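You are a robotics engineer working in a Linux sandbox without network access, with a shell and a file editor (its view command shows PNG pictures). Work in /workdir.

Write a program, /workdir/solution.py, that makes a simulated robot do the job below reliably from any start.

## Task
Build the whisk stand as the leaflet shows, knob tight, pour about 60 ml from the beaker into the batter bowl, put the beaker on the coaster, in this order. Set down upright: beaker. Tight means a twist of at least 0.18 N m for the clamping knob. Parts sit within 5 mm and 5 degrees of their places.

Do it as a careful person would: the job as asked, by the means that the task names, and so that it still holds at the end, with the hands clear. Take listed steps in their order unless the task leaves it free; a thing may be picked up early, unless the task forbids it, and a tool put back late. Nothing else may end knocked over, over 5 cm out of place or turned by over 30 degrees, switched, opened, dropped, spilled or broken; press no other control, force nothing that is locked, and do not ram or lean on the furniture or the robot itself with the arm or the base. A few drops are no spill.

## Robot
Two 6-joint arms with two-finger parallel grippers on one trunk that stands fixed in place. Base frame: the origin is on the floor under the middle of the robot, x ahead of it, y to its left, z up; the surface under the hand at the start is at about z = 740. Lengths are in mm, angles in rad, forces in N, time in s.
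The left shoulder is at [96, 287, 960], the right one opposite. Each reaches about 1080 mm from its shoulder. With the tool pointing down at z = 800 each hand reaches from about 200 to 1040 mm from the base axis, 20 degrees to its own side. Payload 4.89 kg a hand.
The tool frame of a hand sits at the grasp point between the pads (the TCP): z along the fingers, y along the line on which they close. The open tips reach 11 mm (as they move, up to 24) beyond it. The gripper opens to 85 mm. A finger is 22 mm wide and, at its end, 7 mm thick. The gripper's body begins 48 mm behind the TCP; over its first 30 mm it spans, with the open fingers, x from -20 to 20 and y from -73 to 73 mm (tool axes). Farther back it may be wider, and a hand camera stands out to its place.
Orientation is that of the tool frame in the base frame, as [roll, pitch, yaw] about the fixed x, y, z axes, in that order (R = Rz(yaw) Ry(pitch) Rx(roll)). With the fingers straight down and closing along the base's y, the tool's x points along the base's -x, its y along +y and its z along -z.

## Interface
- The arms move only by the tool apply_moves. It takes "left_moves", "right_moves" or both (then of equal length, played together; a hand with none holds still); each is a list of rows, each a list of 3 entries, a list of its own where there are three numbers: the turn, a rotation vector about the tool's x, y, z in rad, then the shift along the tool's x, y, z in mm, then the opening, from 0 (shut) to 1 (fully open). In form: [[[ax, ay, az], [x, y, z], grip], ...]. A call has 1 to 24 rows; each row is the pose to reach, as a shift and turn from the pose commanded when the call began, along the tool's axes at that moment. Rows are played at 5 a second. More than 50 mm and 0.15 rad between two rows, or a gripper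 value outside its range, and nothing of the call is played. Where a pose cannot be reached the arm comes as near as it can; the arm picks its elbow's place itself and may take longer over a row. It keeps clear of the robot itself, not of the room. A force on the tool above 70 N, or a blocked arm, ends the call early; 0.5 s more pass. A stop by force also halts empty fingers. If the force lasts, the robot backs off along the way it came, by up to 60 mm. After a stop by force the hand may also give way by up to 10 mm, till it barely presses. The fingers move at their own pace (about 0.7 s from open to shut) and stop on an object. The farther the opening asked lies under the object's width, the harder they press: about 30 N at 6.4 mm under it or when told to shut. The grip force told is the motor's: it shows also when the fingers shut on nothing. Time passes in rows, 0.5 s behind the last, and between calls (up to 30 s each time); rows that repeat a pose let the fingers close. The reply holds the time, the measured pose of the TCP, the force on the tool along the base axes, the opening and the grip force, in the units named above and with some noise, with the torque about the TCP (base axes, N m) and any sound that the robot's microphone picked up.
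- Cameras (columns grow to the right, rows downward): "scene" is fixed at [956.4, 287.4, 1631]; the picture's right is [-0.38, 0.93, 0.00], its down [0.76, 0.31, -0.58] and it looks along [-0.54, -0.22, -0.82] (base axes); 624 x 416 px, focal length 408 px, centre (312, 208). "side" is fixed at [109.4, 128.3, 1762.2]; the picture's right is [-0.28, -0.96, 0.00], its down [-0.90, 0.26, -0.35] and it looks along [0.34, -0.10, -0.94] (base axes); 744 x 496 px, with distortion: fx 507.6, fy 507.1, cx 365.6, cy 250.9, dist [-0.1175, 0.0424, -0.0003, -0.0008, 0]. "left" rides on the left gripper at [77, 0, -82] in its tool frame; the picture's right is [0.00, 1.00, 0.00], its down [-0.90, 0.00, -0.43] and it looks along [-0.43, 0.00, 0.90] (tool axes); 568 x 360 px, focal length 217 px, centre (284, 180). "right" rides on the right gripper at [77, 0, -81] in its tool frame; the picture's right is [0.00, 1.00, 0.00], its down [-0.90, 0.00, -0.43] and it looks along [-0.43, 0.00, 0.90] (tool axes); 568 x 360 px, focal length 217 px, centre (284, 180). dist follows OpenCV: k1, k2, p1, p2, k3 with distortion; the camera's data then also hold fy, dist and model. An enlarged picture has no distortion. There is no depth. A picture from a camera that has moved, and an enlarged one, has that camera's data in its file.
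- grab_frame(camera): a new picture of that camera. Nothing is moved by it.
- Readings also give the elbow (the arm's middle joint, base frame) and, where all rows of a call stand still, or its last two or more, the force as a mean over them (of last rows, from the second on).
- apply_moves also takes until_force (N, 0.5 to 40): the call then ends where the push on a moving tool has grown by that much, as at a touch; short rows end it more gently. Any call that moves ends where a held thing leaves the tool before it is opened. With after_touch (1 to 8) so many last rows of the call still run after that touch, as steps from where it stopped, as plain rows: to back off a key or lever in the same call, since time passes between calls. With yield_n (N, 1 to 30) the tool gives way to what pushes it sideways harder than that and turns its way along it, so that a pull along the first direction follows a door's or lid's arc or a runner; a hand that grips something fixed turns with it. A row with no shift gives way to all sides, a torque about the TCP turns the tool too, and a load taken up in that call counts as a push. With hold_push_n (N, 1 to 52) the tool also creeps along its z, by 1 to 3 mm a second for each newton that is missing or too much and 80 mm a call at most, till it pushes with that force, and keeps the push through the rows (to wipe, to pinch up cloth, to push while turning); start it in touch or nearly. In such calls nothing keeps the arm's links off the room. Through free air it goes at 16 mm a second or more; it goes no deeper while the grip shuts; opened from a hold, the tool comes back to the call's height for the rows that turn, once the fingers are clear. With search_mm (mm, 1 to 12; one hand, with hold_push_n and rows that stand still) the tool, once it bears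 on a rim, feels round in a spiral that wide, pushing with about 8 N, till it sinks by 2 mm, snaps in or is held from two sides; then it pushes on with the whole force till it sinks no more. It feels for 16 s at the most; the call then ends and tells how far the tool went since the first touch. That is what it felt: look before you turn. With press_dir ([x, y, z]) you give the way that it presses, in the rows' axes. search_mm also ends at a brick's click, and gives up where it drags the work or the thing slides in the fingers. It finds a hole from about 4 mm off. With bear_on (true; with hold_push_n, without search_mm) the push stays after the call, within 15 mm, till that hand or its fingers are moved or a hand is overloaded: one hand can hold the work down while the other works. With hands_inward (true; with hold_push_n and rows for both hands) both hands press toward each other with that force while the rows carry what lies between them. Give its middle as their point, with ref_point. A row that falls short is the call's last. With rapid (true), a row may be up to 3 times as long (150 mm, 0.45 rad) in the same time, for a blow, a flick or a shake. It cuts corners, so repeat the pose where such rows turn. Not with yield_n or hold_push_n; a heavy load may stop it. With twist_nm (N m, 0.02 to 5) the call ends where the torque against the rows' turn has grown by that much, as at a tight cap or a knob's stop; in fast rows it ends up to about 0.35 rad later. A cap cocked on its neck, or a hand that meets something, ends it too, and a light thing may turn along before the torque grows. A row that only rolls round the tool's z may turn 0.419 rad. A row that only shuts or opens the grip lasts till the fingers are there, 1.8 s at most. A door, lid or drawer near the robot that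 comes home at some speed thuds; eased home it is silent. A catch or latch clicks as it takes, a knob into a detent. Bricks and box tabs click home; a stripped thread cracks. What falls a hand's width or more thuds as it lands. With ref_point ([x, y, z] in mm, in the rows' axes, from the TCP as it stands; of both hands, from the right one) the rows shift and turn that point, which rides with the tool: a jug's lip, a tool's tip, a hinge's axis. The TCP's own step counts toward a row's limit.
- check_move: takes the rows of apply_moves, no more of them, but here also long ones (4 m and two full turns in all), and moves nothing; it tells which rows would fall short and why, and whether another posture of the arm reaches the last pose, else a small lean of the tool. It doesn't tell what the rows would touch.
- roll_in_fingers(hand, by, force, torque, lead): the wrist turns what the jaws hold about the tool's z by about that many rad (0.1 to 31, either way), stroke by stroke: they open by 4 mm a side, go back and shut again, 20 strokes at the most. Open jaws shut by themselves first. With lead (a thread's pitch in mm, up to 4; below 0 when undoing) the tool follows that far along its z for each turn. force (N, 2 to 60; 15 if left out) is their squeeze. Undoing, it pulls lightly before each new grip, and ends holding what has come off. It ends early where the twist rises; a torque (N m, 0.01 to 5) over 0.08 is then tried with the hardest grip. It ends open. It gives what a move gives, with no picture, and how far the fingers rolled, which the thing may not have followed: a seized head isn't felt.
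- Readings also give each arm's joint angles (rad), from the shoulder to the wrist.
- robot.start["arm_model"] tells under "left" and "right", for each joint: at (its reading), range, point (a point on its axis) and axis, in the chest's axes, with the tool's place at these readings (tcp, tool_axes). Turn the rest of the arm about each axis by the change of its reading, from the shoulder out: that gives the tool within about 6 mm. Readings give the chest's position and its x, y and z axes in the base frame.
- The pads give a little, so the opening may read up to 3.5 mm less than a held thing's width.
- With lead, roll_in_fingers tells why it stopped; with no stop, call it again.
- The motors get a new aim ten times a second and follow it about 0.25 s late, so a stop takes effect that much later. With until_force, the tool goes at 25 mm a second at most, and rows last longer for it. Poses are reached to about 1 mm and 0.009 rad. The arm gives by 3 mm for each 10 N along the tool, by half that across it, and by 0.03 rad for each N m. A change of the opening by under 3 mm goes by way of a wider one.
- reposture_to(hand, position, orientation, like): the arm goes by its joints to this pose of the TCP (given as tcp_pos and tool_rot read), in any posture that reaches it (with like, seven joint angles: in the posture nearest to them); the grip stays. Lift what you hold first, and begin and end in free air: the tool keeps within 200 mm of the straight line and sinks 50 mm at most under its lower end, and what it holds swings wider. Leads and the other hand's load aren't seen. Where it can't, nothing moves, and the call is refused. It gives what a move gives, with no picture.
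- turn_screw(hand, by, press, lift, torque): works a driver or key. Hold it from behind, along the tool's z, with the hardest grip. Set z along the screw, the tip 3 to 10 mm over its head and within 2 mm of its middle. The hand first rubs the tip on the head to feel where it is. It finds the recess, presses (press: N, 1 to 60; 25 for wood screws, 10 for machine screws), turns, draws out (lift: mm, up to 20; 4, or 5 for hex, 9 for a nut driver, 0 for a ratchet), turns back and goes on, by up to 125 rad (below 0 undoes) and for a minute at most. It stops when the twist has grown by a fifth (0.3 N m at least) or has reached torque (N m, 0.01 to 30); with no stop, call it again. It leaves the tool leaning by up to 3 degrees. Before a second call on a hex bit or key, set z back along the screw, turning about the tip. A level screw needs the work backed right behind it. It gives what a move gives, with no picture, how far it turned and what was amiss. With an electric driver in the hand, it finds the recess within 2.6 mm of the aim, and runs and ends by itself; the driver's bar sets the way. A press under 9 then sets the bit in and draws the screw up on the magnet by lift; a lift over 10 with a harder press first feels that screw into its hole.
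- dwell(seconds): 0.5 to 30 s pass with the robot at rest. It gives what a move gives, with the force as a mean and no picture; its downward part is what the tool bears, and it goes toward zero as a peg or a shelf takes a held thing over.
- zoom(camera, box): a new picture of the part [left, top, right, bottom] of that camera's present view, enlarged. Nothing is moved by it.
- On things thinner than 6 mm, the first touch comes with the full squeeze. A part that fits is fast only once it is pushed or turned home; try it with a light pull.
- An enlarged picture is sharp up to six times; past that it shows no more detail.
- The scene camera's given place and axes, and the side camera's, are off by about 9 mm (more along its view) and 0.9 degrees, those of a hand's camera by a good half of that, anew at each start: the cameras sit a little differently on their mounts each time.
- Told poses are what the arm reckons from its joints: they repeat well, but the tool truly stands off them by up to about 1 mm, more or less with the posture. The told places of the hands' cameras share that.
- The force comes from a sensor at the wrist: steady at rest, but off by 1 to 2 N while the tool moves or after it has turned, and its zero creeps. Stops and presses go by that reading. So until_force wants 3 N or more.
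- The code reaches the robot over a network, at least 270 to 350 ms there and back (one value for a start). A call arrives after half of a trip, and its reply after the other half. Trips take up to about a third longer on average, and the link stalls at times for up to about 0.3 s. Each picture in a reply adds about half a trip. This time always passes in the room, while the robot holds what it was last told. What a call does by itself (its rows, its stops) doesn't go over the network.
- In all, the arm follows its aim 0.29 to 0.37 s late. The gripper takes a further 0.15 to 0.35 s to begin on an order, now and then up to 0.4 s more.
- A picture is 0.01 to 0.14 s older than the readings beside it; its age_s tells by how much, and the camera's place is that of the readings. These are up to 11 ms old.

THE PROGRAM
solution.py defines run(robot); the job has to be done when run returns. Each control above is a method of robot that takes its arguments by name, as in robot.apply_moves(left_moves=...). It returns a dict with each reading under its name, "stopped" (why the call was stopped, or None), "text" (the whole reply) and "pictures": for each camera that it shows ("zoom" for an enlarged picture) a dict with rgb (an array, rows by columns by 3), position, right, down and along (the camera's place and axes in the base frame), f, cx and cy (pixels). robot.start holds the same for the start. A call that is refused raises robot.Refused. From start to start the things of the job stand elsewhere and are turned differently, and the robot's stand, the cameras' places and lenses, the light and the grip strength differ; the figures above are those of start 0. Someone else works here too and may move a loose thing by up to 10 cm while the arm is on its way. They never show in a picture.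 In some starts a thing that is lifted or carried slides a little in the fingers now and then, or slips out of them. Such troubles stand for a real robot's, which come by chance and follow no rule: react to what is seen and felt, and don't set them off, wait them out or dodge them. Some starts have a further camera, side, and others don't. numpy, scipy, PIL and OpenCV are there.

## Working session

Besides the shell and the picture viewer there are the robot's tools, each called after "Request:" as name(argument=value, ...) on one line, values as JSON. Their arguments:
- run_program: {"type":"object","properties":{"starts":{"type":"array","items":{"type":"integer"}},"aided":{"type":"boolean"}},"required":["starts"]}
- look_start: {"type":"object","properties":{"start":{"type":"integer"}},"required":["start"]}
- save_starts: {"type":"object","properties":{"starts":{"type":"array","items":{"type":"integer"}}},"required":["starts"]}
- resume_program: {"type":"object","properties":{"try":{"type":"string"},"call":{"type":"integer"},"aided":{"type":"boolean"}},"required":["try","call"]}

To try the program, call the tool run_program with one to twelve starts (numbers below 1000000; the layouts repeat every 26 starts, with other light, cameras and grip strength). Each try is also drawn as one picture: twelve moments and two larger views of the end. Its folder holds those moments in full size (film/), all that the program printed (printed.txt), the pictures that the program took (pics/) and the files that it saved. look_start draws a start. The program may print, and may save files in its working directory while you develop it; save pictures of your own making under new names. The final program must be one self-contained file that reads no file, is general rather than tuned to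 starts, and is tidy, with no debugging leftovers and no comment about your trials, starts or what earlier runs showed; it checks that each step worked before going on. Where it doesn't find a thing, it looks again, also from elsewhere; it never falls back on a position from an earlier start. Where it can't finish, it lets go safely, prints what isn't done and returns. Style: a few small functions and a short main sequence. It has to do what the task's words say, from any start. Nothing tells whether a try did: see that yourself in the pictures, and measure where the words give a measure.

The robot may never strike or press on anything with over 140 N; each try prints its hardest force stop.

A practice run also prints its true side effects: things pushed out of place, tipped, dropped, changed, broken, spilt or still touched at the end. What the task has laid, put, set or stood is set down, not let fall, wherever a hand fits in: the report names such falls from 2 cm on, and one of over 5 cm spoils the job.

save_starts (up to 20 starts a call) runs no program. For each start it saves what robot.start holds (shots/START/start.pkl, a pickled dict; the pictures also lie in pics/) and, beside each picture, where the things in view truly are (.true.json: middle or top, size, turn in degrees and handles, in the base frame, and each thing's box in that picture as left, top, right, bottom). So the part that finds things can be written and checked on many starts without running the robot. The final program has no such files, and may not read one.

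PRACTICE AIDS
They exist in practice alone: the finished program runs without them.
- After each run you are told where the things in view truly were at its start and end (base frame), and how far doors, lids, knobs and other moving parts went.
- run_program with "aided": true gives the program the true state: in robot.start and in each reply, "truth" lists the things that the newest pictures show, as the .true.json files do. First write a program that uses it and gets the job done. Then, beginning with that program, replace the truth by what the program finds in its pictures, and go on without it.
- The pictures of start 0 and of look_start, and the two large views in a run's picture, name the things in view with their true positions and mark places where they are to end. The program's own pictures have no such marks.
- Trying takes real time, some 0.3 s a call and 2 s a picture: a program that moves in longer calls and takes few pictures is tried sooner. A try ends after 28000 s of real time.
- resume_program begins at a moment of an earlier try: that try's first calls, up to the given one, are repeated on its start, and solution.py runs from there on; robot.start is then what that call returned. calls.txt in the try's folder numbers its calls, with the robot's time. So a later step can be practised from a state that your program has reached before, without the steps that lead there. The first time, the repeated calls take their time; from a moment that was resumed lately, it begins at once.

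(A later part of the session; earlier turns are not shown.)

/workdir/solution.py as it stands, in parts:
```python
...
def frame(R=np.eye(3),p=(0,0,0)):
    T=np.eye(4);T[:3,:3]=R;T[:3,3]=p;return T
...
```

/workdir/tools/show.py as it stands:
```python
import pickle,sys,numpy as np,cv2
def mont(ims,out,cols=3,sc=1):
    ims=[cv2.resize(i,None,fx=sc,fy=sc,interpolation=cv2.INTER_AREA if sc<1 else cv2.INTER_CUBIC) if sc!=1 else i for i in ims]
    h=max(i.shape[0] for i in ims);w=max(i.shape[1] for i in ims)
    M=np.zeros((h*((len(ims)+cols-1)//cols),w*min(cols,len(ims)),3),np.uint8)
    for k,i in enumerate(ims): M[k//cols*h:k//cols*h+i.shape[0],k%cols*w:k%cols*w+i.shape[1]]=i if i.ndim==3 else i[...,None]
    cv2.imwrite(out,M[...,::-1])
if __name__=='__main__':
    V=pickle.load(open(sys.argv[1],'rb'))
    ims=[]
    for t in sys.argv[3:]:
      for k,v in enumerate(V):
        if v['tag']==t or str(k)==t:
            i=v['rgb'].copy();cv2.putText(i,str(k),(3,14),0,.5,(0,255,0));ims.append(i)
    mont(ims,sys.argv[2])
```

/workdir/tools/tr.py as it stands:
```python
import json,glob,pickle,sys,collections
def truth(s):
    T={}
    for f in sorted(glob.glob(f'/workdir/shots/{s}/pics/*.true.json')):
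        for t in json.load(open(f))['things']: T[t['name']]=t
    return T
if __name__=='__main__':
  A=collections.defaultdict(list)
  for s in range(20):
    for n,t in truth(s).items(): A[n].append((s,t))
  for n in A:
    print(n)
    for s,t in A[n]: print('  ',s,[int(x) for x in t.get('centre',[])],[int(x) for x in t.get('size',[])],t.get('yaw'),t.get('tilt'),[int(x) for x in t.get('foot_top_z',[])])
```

View /workdir/tmp/a.png

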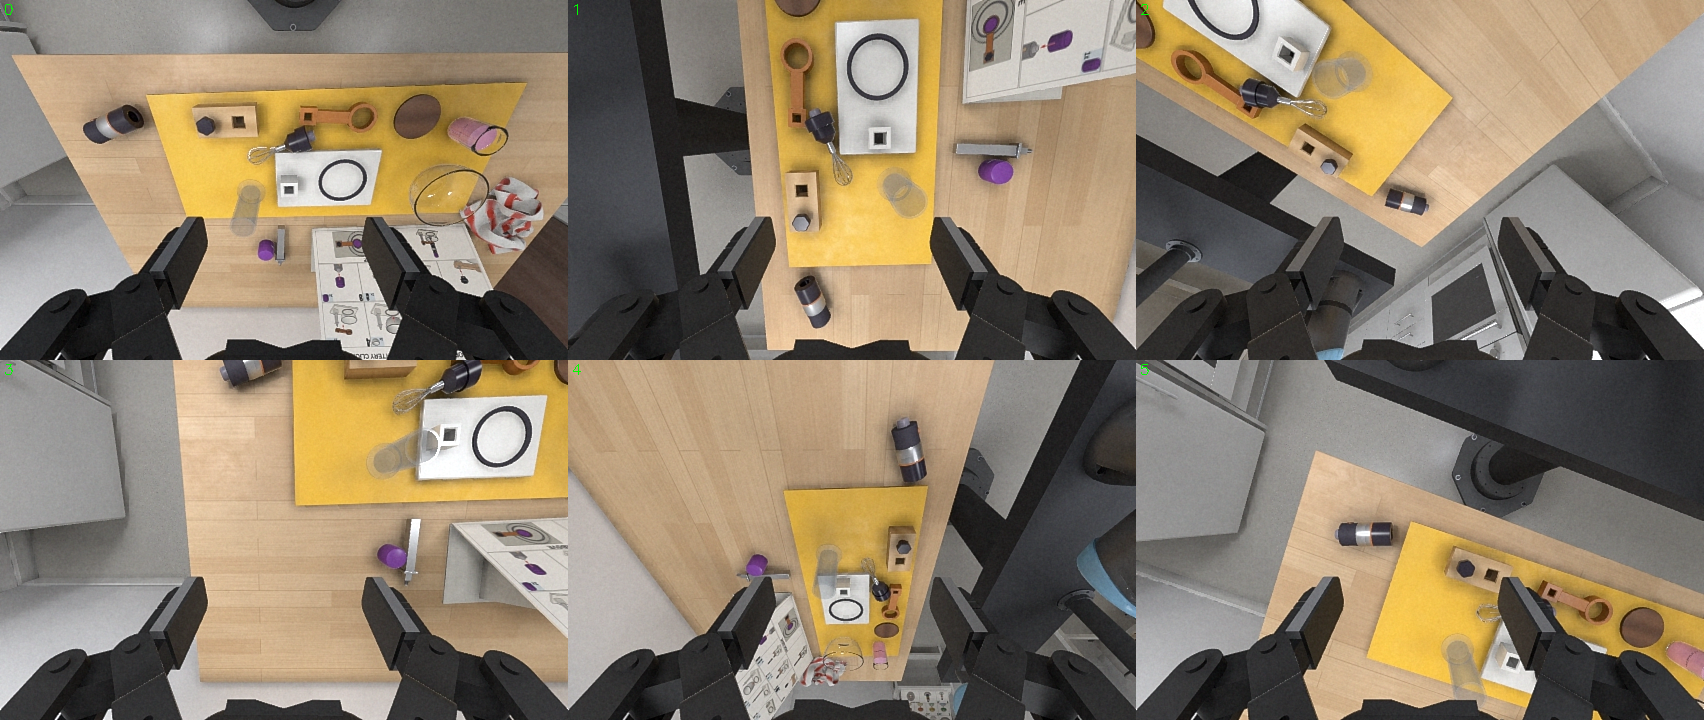

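View /workdir/tmp/b.png

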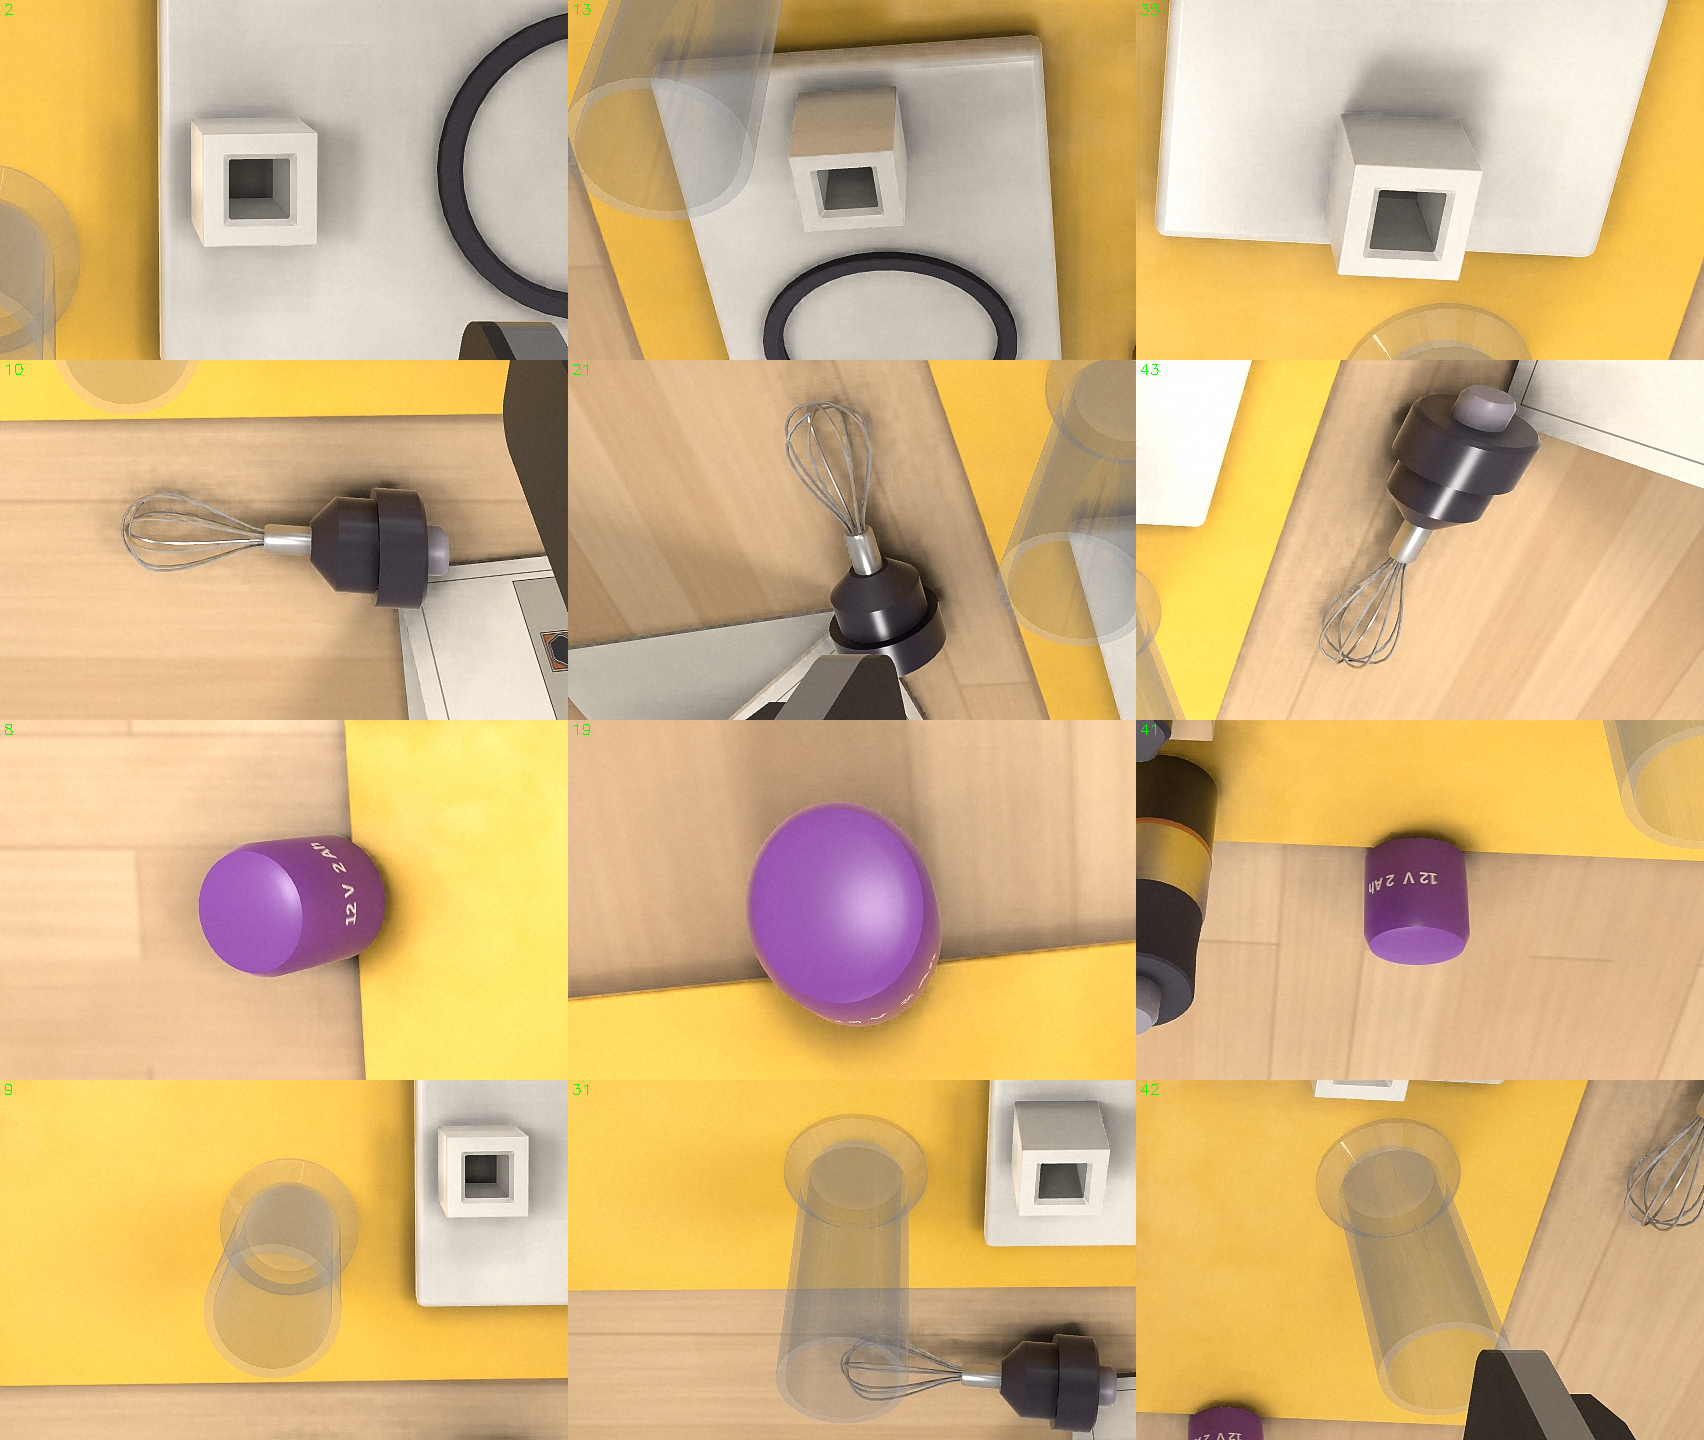

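```bash
cd /workdir; mkdir -p src; cat > src/a_geometry.py <<'EOF'
"""Builds the whisk stand, pours from the beaker into the bowl and sets the beaker on the coaster.

Things are found by fitting their shapes to the pictures of the hand cameras. Lengths are in mm,
angles in rad, and a pose is a 4 x 4 matrix in the base frame.
"""
import itertools

import cv2
import numpy as np
from scipy.optimize import least_squares
from scipy.spatial.transform import Rotation

UP = np.array([0.0, 0.0, 1.0])
DOWN = np.diag([-1.0, 1.0, -1.0, 1.0])
inv, norm, rad = np.linalg.inv, np.linalg.norm, np.radians


class Trouble(Exception):
    """A step did not work."""


# ---------------------------------------------------------------- poses

def shift(x=0.0, y=0.0, z=0.0):
    pose = np.eye(4)
    pose[:3, 3] = x, y, z
    return pose


def turn(x=0.0, y=0.0, z=0.0):
    pose = np.eye(4)
    pose[:3, :3] = cv2.Rodrigues(np.array([x, y, z], float))[0]
    return pose


def step(six):
    return shift(*six[:3]) @ turn(*six[3:])


def rotvec(pose):
    return Rotation.from_matrix(pose[:3, :3]).as_rotvec()


def place(pose, points):
    return np.asarray(points) @ pose[:3, :3].T + pose[:3, 3]


def unit(vectors):
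    return vectors / (norm(vectors, axis=-1, keepdims=True) + 1e-9)


def angle(a, b):
    return np.arccos(np.clip(unit(a) @ unit(b), -1, 1))


def upright(pose):
    """The same place and heading, without the lean."""
    axis = unit(np.cross(pose[:3, 2], UP)) * angle(pose[:3, 2], UP)
    return shift(*pose[:3, 3]) @ turn(*axis) @ turn(*rotvec(pose))


def around(count):
    return np.arange(count) * 2 * np.pi / count


def between(a, b, mm, radians):
    """Poses on the straight way from a to b, at most so far apart, without a."""
    way = inv(a) @ b
    six = np.r_[way[:3, 3], rotvec(way)]
    count = int(max(norm(six[:3]) / mm, norm(six[3:]) / radians)) + 1
    return [a @ step(six * (k + 1) / count) for k in range(count)]


EOF
cat > tools/cal0.py <<'EOF'
import sys,pickle,time,glob
sys.path.insert(0,'/workdir/tools')
exec(open('/workdir/src/a_geometry.py').read())
from show import mont
np.set_printoptions(precision=2,suppress=True,linewidth=200)
def told(p):
    T=np.eye(4);T[:3,:3]=Rotation.from_matrix(np.c_[p['right'],p['down'],p['along']]).as_matrix();T[:3,3]=p['position'];return T
def cal(P,verbose=False):
    sift=cv2.SIFT_create(contrastThreshold=0.01,enable_precise_upscale=True)
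    F=[]
    for p in P:
        T=told(p);K=np.array([[p['f'],0,p['cx']-.5],[0,p['f'],p['cy']-.5],[0,0,1]])
        A=inv(T)[:3]@np.array([[1.5,0,150],[0,1.5,-750],[0,0,748],[0,0,1]])
        g=cv2.warpPerspective(p['rgb'][...,2]//2+p['rgb'][...,1]//2,K@A,(700,1000),flags=cv2.WARP_INVERSE_MAP|cv2.INTER_CUBIC)
        k,d=sift.detectAndCompute(g,None)
        xy=np.array([q.pt for q in k]);F.append((T,xy,unit(np.c_[xy,np.ones(len(xy))]@A.T),d))
    M=[]
    for a,b in itertools.combinations(F,2):
        near=(norm(a[1][:,None]-b[1],axis=2)<40).astype(np.uint8)
        m=np.array([(x[0].queryIdx,x[0].trainIdx) for x in cv2.BFMatcher().knnMatch(a[3],b[3],2,mask=near) if len(x)==2 and x[0].distance<min(.6*x[1].distance,250)]).reshape(-1,2)
        if len(m):M.append((a[0],a[2][m[:,0]],b[0],b[2][m[:,1]]))
    def res(x):
        o=[]
        for A,ra,B,rb in M:
            A=A@step(x[:6]);B=B@step(x[:6]);s=np.array([1,1,1+x[6] if len(x)>6 else 1])
            o.append(unit(np.cross(ra*s@A[:3,:3].T,rb*s@B[:3,:3].T))@(A-B)[:3,3])
        return np.concatenate(o)
    x=np.zeros(6)
    for sc in (5,1.5,.5): r=least_squares(res,x,loss='cauchy',f_scale=sc,x_scale=[1,1,1,.002,.002,.002]);x=r.x
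    r2=least_squares(res,np.r_[x,0],loss='cauchy',f_scale=sc,x_scale=[1,1,1,.002,.002,.002,.002])
    if verbose:print(x[:3],x[3:]*1000,len(r.fun),np.median(abs(r.fun)).round(2),'|',r2.x[:3],r2.x[3:]*1000)
    return x
if __name__=='__main__':
  for f in sorted(glob.glob('/workdir/runs/00[45]*/views.pkl')):
    V=pickle.load(open(f,'rb'))
    for h in('right','left'):
        P=[v for v in V if v['cam']==h and v['tag']=='wide'];t=time.time()
        print(f[14:26],h);cal(P,1);cal(P[1:],1);cal(P[:1]+P[2:],1)
EOF
time python3 tools/cal0.py
```

```text
004_start0/v right
[ 14.4   -6.66 200.25] [ 14.28 -20.23  26.24] 545 7.42 | [ 10.82  -2.54 205.26] [ 27.59  -6.81   1.63 -62.77]
[   9.68 -226.21  769.7 ] [-515.14  865.15 -129.89] 287 3.33 | [ -178.2    441.49 -1969.42] [   -980.12     103.66    -243.5  8439554.43]
[ 20.87 -21.27 446.47] [135.96 705.95 706.17] 334 4.07 | [ 20.99 -21.5  446.72] [ 133.26  609.7   627.   -416.58]
004_start0/v left
[  0.03   6.89 391.79] [ 132.11  170.39 -227.32] 211 1.31 | [  0.82   2.09 405.15] [    410.49      28.43      32.73 1407580.21]
[  0.19   6.47 393.45] [ 300.77 -238.57  653.31] 85 0.05 | [  0.05   6.46 393.45] [  431.27  -652.4   1385.77 28910.63]
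[ -0.87  13.   380.41] [ 177.29  217.65 -181.6 ] 101 2.34 | [  1.26  -3.6  420.63] [ 2.54e+02  3.05e+02 -1.54e+03  8.72e+08]
005_start13/ right
[ -1.3  -10.21   5.52] [11.69 -4.58 11.46] 707 8.48 | [-2.97 -9.18 11.46] [ 14.01  -1.66  11.07 -13.76]
[ -0.74 -10.09   5.51] [11.98 -5.58 11.28] 441 7.27 | [ -0.8  -10.07   5.14] [12.   -5.46 11.23  0.85]
[ -3.27 -10.3    4.08] [11.35 -0.92 10.92] 454 8.14 | [ -3.09 -11.     1.47] [ 9.7  -1.11 10.84  4.84]
005_start13/ left
[1.88 0.02 8.84] [-5.52  9.21 -2.03] 951 10.49 | [ 1.79 -0.31  7.02] [-6.05  9.31 -2.23  4.59]
[ 1.38 -0.79  7.61] [-7.81 10.16 -2.15] 609 11.51 | [ 1.68 -0.9   5.76] [-7.97  9.46 -2.57  4.95]
[ 2.57 -1.49  7.44] [-8.81  7.78  1.77] 565 10.08 | [ 2.64 -1.6   5.86] [-8.94  7.58  1.32  4.39]
005_start2/v right
[ 2.74  3.36 -2.42] [-3.46 -4.89 -0.66] 681 11.74 | [2.22 4.11 0.79] [-1.99 -3.95 -0.54 -6.91]
[ 2.45  2.98 -2.71] [-4.11 -4.56 -0.6 ] 453 12.41 | [ 2.26  3.22 -0.84] [-3.58 -4.2  -0.54 -3.8 ]
[ 2.73  3.12 -2.15] [-3.61 -4.86 -0.94] 404 11.4 | [ 2.51  3.58 -0.36] [-2.75 -4.47 -0.73 -3.81]
005_start2/v left
[-1.08 -4.12  7.34] [ 6.35  8.27 13.07] 907 10.76 | [-0.94 -3.84  9.5 ] [ 7.13  8.08 12.74 -4.5 ]
[ 0.06 -2.78  6.45] [ 8.04  5.64 13.37] 600 11.58 | [ 0.01 -3.08  5.06] [ 7.38  5.7  13.23  3.43]
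[-1.6  -4.39  7.91] [ 5.35  9.11 12.25] 601 9.69 | [-1.06 -4.71 11.03] [ 6.45  8.91 10.85 -4.26]
005_start3/v right
[ 0.52  6.53 -1.84] [ 7.61 -3.8   2.05] 424 4.97 | [0.16 7.25 0.57] [ 9.42 -3.26  2.15 -4.86]
[-0.59  7.41 -3.38] [ 8.02 -1.87  3.12] 284 5.08 | [-0.58  7.09 -4.4 ] [ 7.28 -1.85  3.01  1.77]
[ 0.9   6.45 -1.26] [ 7.94 -4.49  1.52] 216 5.11 | [ 0.9   5.62 -4.14] [ 6.63 -4.72  1.74  7.31]
005_start3/v left
[ 2.13 -2.87  3.9 ] [ 4.1  -1.72  2.8 ] 1022 9.34 | [ 1.68 -3.53  0.43] [ 2.8  -0.95  2.32  7.96]
[ 1.49 -2.99  4.  ] [ 3.97 -0.53  2.88] 656 11.03 | [ 1.49 -2.86  4.85] [ 4.26 -0.51  2.97 -1.85]
[ 2.31 -2.54  3.91] [ 4.74 -2.    2.66] 648 9.43 | [ 1.91 -3.55  0.46] [ 2.77 -1.31  2.35  7.72]
005_start9/v right
[ 0.6   2.74 -0.69] [-2.86 -6.55  0.91] 718 11.81 | [-1.67  5.61  4.8 ] [  2.81  -2.89  -2.64 -12.47]
[ 0.94  2.34 -4.51] [-5.35 -7.76  0.83] 465 13.09 | [ 0.79  3.12 -2.02] [-4.25 -7.6  -0.04 -7.11]
[-4.88  7.96 -0.77] [5.7  3.29 0.04] 375 10.59 | [-5.13  9.68  3.76] [ 8.73  3.65  0.84 -9.79]
005_start9/v left
[-1.77 -1.27 -5.  ] [ 0.8  -2.68 -6.2 ] 661 6.38 | [-1.72 -1.27 -5.29] [ 0.81 -2.75 -6.21  0.69]
[-1.4  -2.52 -4.2 ] [-0.71 -2.81 -5.64] 450 7.16 | [-1.24 -3.21 -2.47] [-2.35 -3.32 -5.62 -4.47]
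[-1.27 -2.54 -4.26] [-0.84 -3.23 -5.31] 392 5.68 | [-1.1  -3.6  -2.14] [-3.25 -3.83 -4.93 -5.57]
real	2m28.144s
user	2m10.827s
sys	0m31.398s
```

```bash
cd /workdir; cat > src/b_shapes.py <<'EOF'
# ---------------------------------------------------------------- shapes

class Solid:
    """An outline of (radius, height) pairs swept round an upright axis at x.

    The sweep follows a circle or, with sides, a polygon, which stretch lengthens along x.
    """
    CELL, BORDER = 0.25, 12

    def __init__(self, outline, colour=None, sides=0, x=0.0, stretch=0.0, clear=False, drawn=True):
        self.outline = np.array(outline, float)
        self.colour, self.sides, self.x, self.stretch = colour, sides, x, stretch
        self.clear, self.drawn = clear, drawn
        self.low = self.outline.min(0) - self.BORDER
        self.high = self.outline.max(0) + self.BORDER
        self.table = self.distance_table()
        self.wall, self.slope = self.wall_points()
        self.creases = self.crease_points()

    def distance_table(self):
        outline = np.where(self.outline * [1, np.nan] == 0, -2 * self.BORDER, self.outline)
        inside = np.zeros(((self.high - self.low) / self.CELL + 2).astype(int)[::-1], np.uint8)
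        cv2.fillPoly(inside, [np.rint((outline - self.low) / self.CELL).astype(np.int32)], 1)
        outer, inner = (cv2.distanceTransform(part, cv2.DIST_L2, 5) for part in (1 - inside, inside))
        return (outer - np.maximum(inner - 1, 0)).T * self.CELL

    def wall_points(self):
        points, slopes = [], []
        for a, b in itertools.pairwise(self.outline):
            count = int(abs(b[1] - a[1]) / 2.1)
            points += [a + (b - a) * (k + 0.5) / count for k in range(count)]
            slopes += [unit(b - a)] * count
        return np.reshape(points, (-1, 2)), np.reshape(slopes, (-1, 2))

    def corners(self, r, z):
        count = self.sides or int(9 * r ** 0.5 + 0.3)
        spokes = np.exp(1j * (around(count) + np.pi / count)) * r
        if self.sides:
            spokes = spokes / np.cos(np.pi / count) + np.sign(spokes.real) * self.stretch
        return np.c_[spokes.real + self.x, spokes.imag, np.full(count, z)]

    def crease_points(self):
        """Rows of point and direction along the solid's own edges."""
        rows = []
        for r, z in self.outline[self.outline[:, 0] > 0]:
            loop = self.corners(r, z)
            if not self.sides:
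                rows += list(np.c_[loop, unit(np.roll(loop, -1, 0) - np.roll(loop, 1, 0))])
            for a, b in zip(loop[:self.sides], np.roll(loop, -1, 0)):
                count = int(2.1 * norm(b - a) ** 0.5)
                rows += [np.r_[a + (b - a) * t, unit(b - a)] for t in np.linspace(0.1, 0.9, count)]
        for point, slope in zip(self.wall, self.slope) if self.sides else ():
            loop = self.corners(*point)
            rows += list(np.c_[loop, unit(self.corners(*point + slope) - loop)])
        return np.array(rows)

    def edges(self, eye):
        """Creases and, where the solid is round, its limbs as seen from the eye."""
        if self.sides:
            return self.creases
        (r, z), (dr, dz) = self.wall.T, self.slope.T
        towards = complex(eye[0] - self.x, eye[1])
        cosine = (r + dr / dz * (eye[2] - z)) / (abs(towards) + 1e-6)
        rows = [self.creases]
        for sign in (-1, 1):
            spoke = np.exp(1j * (np.angle(towards) + sign * np.arccos(np.clip(cosine, -1, 1))))
            limb = np.c_[r * spoke.real + self.x, r * spoke.imag, z, dr * spoke.real, dr * spoke.imag, dz]
            rows.append(limb[abs(cosine) < 0.95])
        return np.vstack(rows)

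    def distance(self, points):
        """Signed distance, a little short off the corners."""
        x, y = abs(points[..., 0] - self.x) - self.stretch, abs(points[..., 1])
        if self.sides:
            r = np.maximum(x, x * np.cos(2 * np.pi / self.sides) + y * np.sin(2 * np.pi / self.sides))
        else:
            r = np.sqrt(x * x + y * y)
        near_r = np.clip(r, self.low[0], self.high[0])
        near_z = np.clip(points[..., 2], self.low[1], self.high[1])
        beyond = np.sqrt((r - near_r) ** 2 + (points[..., 2] - near_z) ** 2)
        return beyond + self.table[((near_r - self.low[0]) / self.CELL + 0.5).astype(int),
                                   ((near_z - self.low[1]) / self.CELL + 0.5).astype(int)]


def rod(r, bottom, top, colour=None, **more):
    return Solid([(0, bottom), (r, bottom), (r, top), (0, top)], colour, **more)


def block(length, width, bottom, top, colour=None, **more):
    return rod(width / 2, bottom, top, colour, sides=4, stretch=(length - width) / 2, **more)


class Thing:
    """A rigid thing; its origin is in the middle of its underside."""

    def __init__(self, name, solids, fold=0):
        self.name, self.solids, self.fold = name, solids, fold
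        self.pose = None
        self.height = max(solid.outline[:, 1].max() for solid in solids)
        self.middle = np.array([0, 0, self.height / 2])
        self.radius = max(norm(solid.creases[:, :3] - self.middle, axis=1).max() for solid in solids)

    def distance(self, points, opaque=False):
        """Distance of points that are given in the thing's own frame."""
        parts = [solid.distance(points) for solid in self.solids if not (opaque and solid.clear)]
        return np.min(parts, axis=0) if parts else np.full(points.shape[:-1], np.inf)

    def edges(self, pose, eye):
        """Points and directions of the edges that the thing does not hide from the eye."""
        eye = place(inv(pose), eye)
        rows = np.vstack([solid.edges(eye) for solid in self.solids if solid.drawn])
        rays = rows[:, :3] + unit(eye - rows[:, :3]) * np.geomspace(1.5, 130, 18)[:, None, None]
        rows = rows[self.distance(rays, opaque=True).min(0) > -0.3]
        return place(pose, rows[:, :3]), rows[:, 3:] @ pose[:3, :3].T


EOF
cat > src/d_vision.py <<'EOF'
# ---------------------------------------------------------------- pictures

class View:
    """A picture of a hand's camera, whose told place is corrected by that hand's mount."""

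    def __init__(self, picture, hand):
        axes = np.column_stack([picture[key] for key in ("right", "down", "along")])
        self.told = shift(*picture["position"]) @ turn(*rotvec(axes))
        self.hand, self.f = hand, picture["f"]
        self.centre = np.array([picture["cx"], picture["cy"]]) - 0.5
        self.rgb = cv2.GaussianBlur(np.asarray(picture["rgb"], np.float32), (0, 0), 0.7)
        self.free = np.ones(self.rgb.shape[:2], np.uint8)

    @property
    def pose(self):
        return self.told @ self.hand.mount

    def project(self, points):
        local = place(inv(self.pose), points)
        depth = np.maximum(local[..., 2], 5)
        return local[..., :2] * self.f / depth[..., None] + self.centre, depth


def sample(image, pixels):
    flat = np.asarray(pixels, np.float32).reshape(len(pixels), -1, 2)
    return cv2.remap(image, flat, None, cv2.INTER_LINEAR).reshape(pixels.shape[:-1] + image.shape[2:])


def match_edges(view, points, directions, reach):
    """Seeks the picture's edge within reach of each edge point.

    Gives the points in view, the way across each edge, the gap along it, the mm per pixel there and
    how clear the edge is (0 to 1).
    """
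    pixels, depth = view.project(points)
    seen = sample(view.free, pixels) > 0
    if not seen.any():
        return points[:0], points[:0], depth[:0], depth[:0], depth[:0]
    points, pixels, scale = points[seen], pixels[seen], depth[seen] / view.f
    across = unit(np.cross(directions[seen], points - view.pose[:3, 3]))
    normal = across @ view.pose[:3, :2]
    scale, normal = scale * norm(normal, axis=1), unit(normal)
    stride = np.maximum(reach / scale / 8, 0.6)
    ticks = np.arange(-10, 11)
    lines = pixels[:, None] + (normal * stride[:, None])[:, None] * ticks[:, None]
    aside = (normal[:, ::-1] * [1, -1] * np.maximum(0.7 / scale, 1)[:, None])[:, None]
    a, b, c = (sample(view.rgb, lines + k * aside) for k in (-1, 0, 1))
    line = (a + b + c) / 3
    jump = norm(line[:, 2:] - line[:, :-2], axis=2) / np.minimum(stride, 1.5)[:, None]
    jump *= sample(view.free, lines[:, 1:-1]) > 0
    before, peak, after = jump[:, :-2], jump[:, 1:-1], jump[:, 2:]
    gap = ticks[2:-2] + np.clip(0.5 * (after - before) / np.maximum(2 * peak - before - after, 1e-3), -1, 1)
    gap *= (stride * scale)[:, None]
    strength = np.maximum(peak - norm(a - c, axis=2)[:, 2:-2], 0) / (line[:, 2:-2].mean(2) + 60)
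    clear = (peak >= np.maximum(before, after)) * strength ** 2 / (strength ** 2 + 0.07 ** 2)
    spread = np.maximum(0.6 * reach, scale)[:, None]
    best = np.arange(len(points)), np.argmax(clear * np.exp(-0.5 * (gap / spread) ** 2), axis=1)
    return points, across, gap[best], scale, clear[best]


def edge_rows(thing, pose, view, reach):
    """Each edge point's line of action (6 numbers about the base origin), its gap and its weight."""
    points, across, gap, scale, clear = match_edges(view, *thing.edges(pose, view.pose[:3, 3]), reach)
    return np.c_[across, np.cross(points, across)], gap, np.hypot(0.5 * scale, 0.2 * reach), clear


def in_frame(lines, frame):
    """How a small step in that frame moves each edge point across its edge."""
    across, moment = lines[:, :3], lines[:, 3:] - np.cross(frame[:3, 3], lines[:, :3])
    return np.c_[across @ frame[:3, :3], moment @ frame[:3, :3]]


def solve(rows, gap, noise, clear, slack, so_far):
    """The robust least squares step; slack tells how far each unknown is expected to go in all."""
    change = np.zeros(len(slack))
    for width in (4, 2.5, 1.5, 1.5):
        weight = 0.1 * clear / noise ** 2 / (1 + ((gap - rows @ change) / noise / width) ** 2) ** 2
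        change = np.linalg.solve(rows.T * weight @ rows + np.diag(slack ** -2.0),
                                 rows.T @ (weight * gap) - so_far / slack ** 2)
    return change


def fit(thing, pose, views, slack, reaches, frame=None):
    """Moves the pose until the thing's edges lie on those of the pictures."""
    frame = shift(*place(pose, thing.middle)) if frame is None else frame
    local, so_far = inv(frame) @ pose, np.zeros(6)
    for reach in reaches:
        lines, *rest = map(np.concatenate, zip(*(edge_rows(thing, frame @ local, view, reach) for view in views)))
        change = solve(in_frame(lines, frame), *rest, np.array(slack), so_far)
        frame, so_far = frame @ step(change), so_far + change
    return frame @ local


def calibrate(hands, things, views, reaches):
    """Fits the cameras' mounts together with the poses of things that lie flat."""
    unknowns = [*hands, *things]
    slack = np.r_[np.tile([6, 6, 6, 0.01, 0.01, 0.01], len(hands)), np.tile(FLAT, len(things))]
    for reach in reaches:
        found = []
        for thing, view in itertools.product(things, views):
            lines, *rest = edge_rows(thing, thing.pose, view, reach)
            rows = np.zeros((len(lines), len(unknowns), 6))
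            rows[:, unknowns.index(thing)] = in_frame(lines, thing.pose)
            rows[:, unknowns.index(view.hand)] = -in_frame(lines, view.pose)
            found.append((rows.reshape(len(lines), len(slack)), *rest))
        change = solve(*map(np.concatenate, zip(*found)), slack, 0 * slack).reshape(-1, 6)
        for hand, six in zip(hands, change):
            hand.mount = hand.mount @ step(six)
        for thing, six in zip(things, change[len(hands):]):
            thing.pose = thing.pose @ step(six)


FLAT = (30, 30, 5, 0.002, 0.002, 0.3)
FREE = (30, 30, 30, 0.3, 0.3, 0.3)
EOF
cat > tools/dev.py <<'EOF'
import os
os.environ['OPENBLAS_NUM_THREADS']='1'
import sys,pickle,time,glob,types
sys.path.insert(0,'/workdir/tools')
for _f in sorted(glob.glob('/workdir/src/[a-y]_*.py')): exec(compile(open(_f).read(),_f,'exec'))
from show import mont
from tr import truth
np.set_printoptions(precision=2,suppress=True,linewidth=200)
class FakeHand:
    def __init__(s,n): s.name=n;s.mount=np.eye(4)
def six(T): return np.r_[T[:3,3],np.degrees(rotvec(T))]
def draw(view,pairs,sc=2,crop=False,col=(0,255,0)):
    im=cv2.resize(np.clip(view.rgb,0,255).astype(np.uint8),None,fx=sc,fy=sc,interpolation=cv2.INTER_CUBIC)
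    A=[]
    for th,pose in pairs:
        if pose is None: continue
        p,_=view.project(th.edges(pose,view.pose[:3,3])[0]);p=(p+.5)*sc-.5;A.append(p)
        for u,v in np.rint(p).astype(int):
            if 0<=u<im.shape[1]-1 and 0<=v<im.shape[0]-1: im[v:v+1+(sc>1.5),u:u+1+(sc>1.5)]=col
    if crop:
        A=np.vstack(A);lo=np.maximum(A.min(0)-15,0).astype(int);hi=np.maximum((A.max(0)+15).astype(int),lo+5)
        im=im[lo[1]:hi[1],lo[0]:hi[0]]
        if im.size==0: im=np.zeros((5,5,3),np.uint8)
    return im
EOF
cat > tmp/m1.py <<'EOF'
exec(open('/workdir/tools/dev.py').read())
H={h:FakeHand(h) for h in('right','left')}
P=pickle.load(open('runs/004_start0/views.pkl','rb'))
V=[View(p,H[p['cam']]) for p in P]
for v in V: v.free[:3]=0;v.free[-3:]=0;v.free[:,:3]=0;v.free[:,-3:]=0
def at(x,y,z,yaw): return shift(x,y,z)@turn(z=rad(yaw))
board=Thing('board',[block(740,320,0,8)]);board.pose=at(518,63,740.3,-89)
rest=Thing('rest',[block(120,60,0,36)]);rest.pose=at(411,-149,748.3,-89)
co=Thing('c',[rod(45,0,8)]);co.pose=at(415,237,748.6,0)
foot=Thing('f',[block(235,150,0,14)]);foot.pose=at(558,61,748.4,-89)
T=[board,rest,co,foot]
W=[v for v,p in zip(V,P) if p['tag']=='wide']
for r in (20,15,10,6,4,3,2,2):
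    calibrate(list(H.values()),T,W,[r]);print(r,six(H['right'].mount),six(H['left'].mount))
for r in (2,1,1):
    calibrate(list(H.values()),T[:3],V,[r]);print(r,six(H['right'].mount),six(H['left'].mount))
for t in T:print(t.name,six(t.pose))
pickle.dump({h:H[h].mount for h in H},open('tmp/mount0.pkl','wb'))
def rect(v,frame,x0,x1,y0,y1,s=5):
    X,Y=np.meshgrid(np.arange(x0,x1,1/s),np.arange(y0,y1,1/s))
    p,_=v.project(place(frame,np.dstack([X,Y,0*X])));im=sample(v.rgb,p).astype(np.uint8)
    for x in range(x0,x1,10):
        im[::3,(x-x0)*s]=(0,0,255);cv2.putText(im,str(x),((x-x0)*s+1,10),0,.35,(0,0,255))
    for y in range(y0,y1,10):
        im[(y-y0)*s,::3]=(0,0,255);cv2.putText(im,str(y),(0,(y-y0)*s+10),0,.35,(0,0,255))
    return im
mont([rect(V[1],at(558,61,766,-89),-130,130,-60,20),rect(V[2],at(558,61,800.5,-89),-130,130,-30,30),rect(V[5],at(418,92,768.5,-92),-130,130,-40,40),rect(V[10],at(734,-56,765,88),-130,130,-40,40)],'tmp/a.png',1)
EOF
time python3 tmp/m1.py
```

```text
20 [ 4.25 -2.16 -8.19 -0.13 -0.29  0.16] [ 1.35  0.9   3.25 -0.23 -0.43 -0.12]
15 [ 5.64 -2.36 -9.16 -0.16 -0.41  0.17] [ 1.97  1.04  4.32 -0.25 -0.51 -0.12]
10 [ 6.09 -2.27 -9.2  -0.15 -0.45  0.17] [ 1.76  1.    4.62 -0.25 -0.48 -0.16]
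6 [ 6.28 -2.17 -8.91 -0.13 -0.47  0.18] [ 1.25  0.86  4.78 -0.25 -0.42 -0.19]
4 [ 6.3  -2.08 -8.69 -0.12 -0.48  0.18] [ 1.11  0.7   4.79 -0.25 -0.4  -0.21]
3 [ 6.31 -2.03 -8.55 -0.11 -0.48  0.18] [ 1.11  0.6   4.82 -0.25 -0.4  -0.22]
2 [ 6.32 -2.03 -8.51 -0.11 -0.48  0.18] [ 1.1   0.51  4.82 -0.26 -0.4  -0.22]
2 [ 6.31 -2.02 -8.49 -0.1  -0.48  0.18] [ 1.11  0.5   4.83 -0.26 -0.4  -0.22]
2 [ 6.18 -2.47 -7.45 -0.11 -0.45  0.17] [ 0.84  0.13  3.95 -0.3  -0.35 -0.22]
1 [ 6.16 -2.39 -7.24 -0.09 -0.45  0.18] [ 0.6   0.08  3.8  -0.31 -0.31 -0.21]
1 [ 6.17 -2.37 -7.21 -0.09 -0.45  0.19] [ 0.47  0.06  3.78 -0.32 -0.3  -0.2 ]
board [517.11  62.42 739.87   0.03  -0.01 -89.2 ]
rest [ 409.86 -148.62  747.94    0.17    0.01  -89.26]
c [414.16 235.59 748.89  -0.27  -0.05   0.  ]
f [557.53  61.28 749.19  -0.18   0.08 -89.27]
real	0m2.164s
user	0m1.623s
sys	0m0.415s
```

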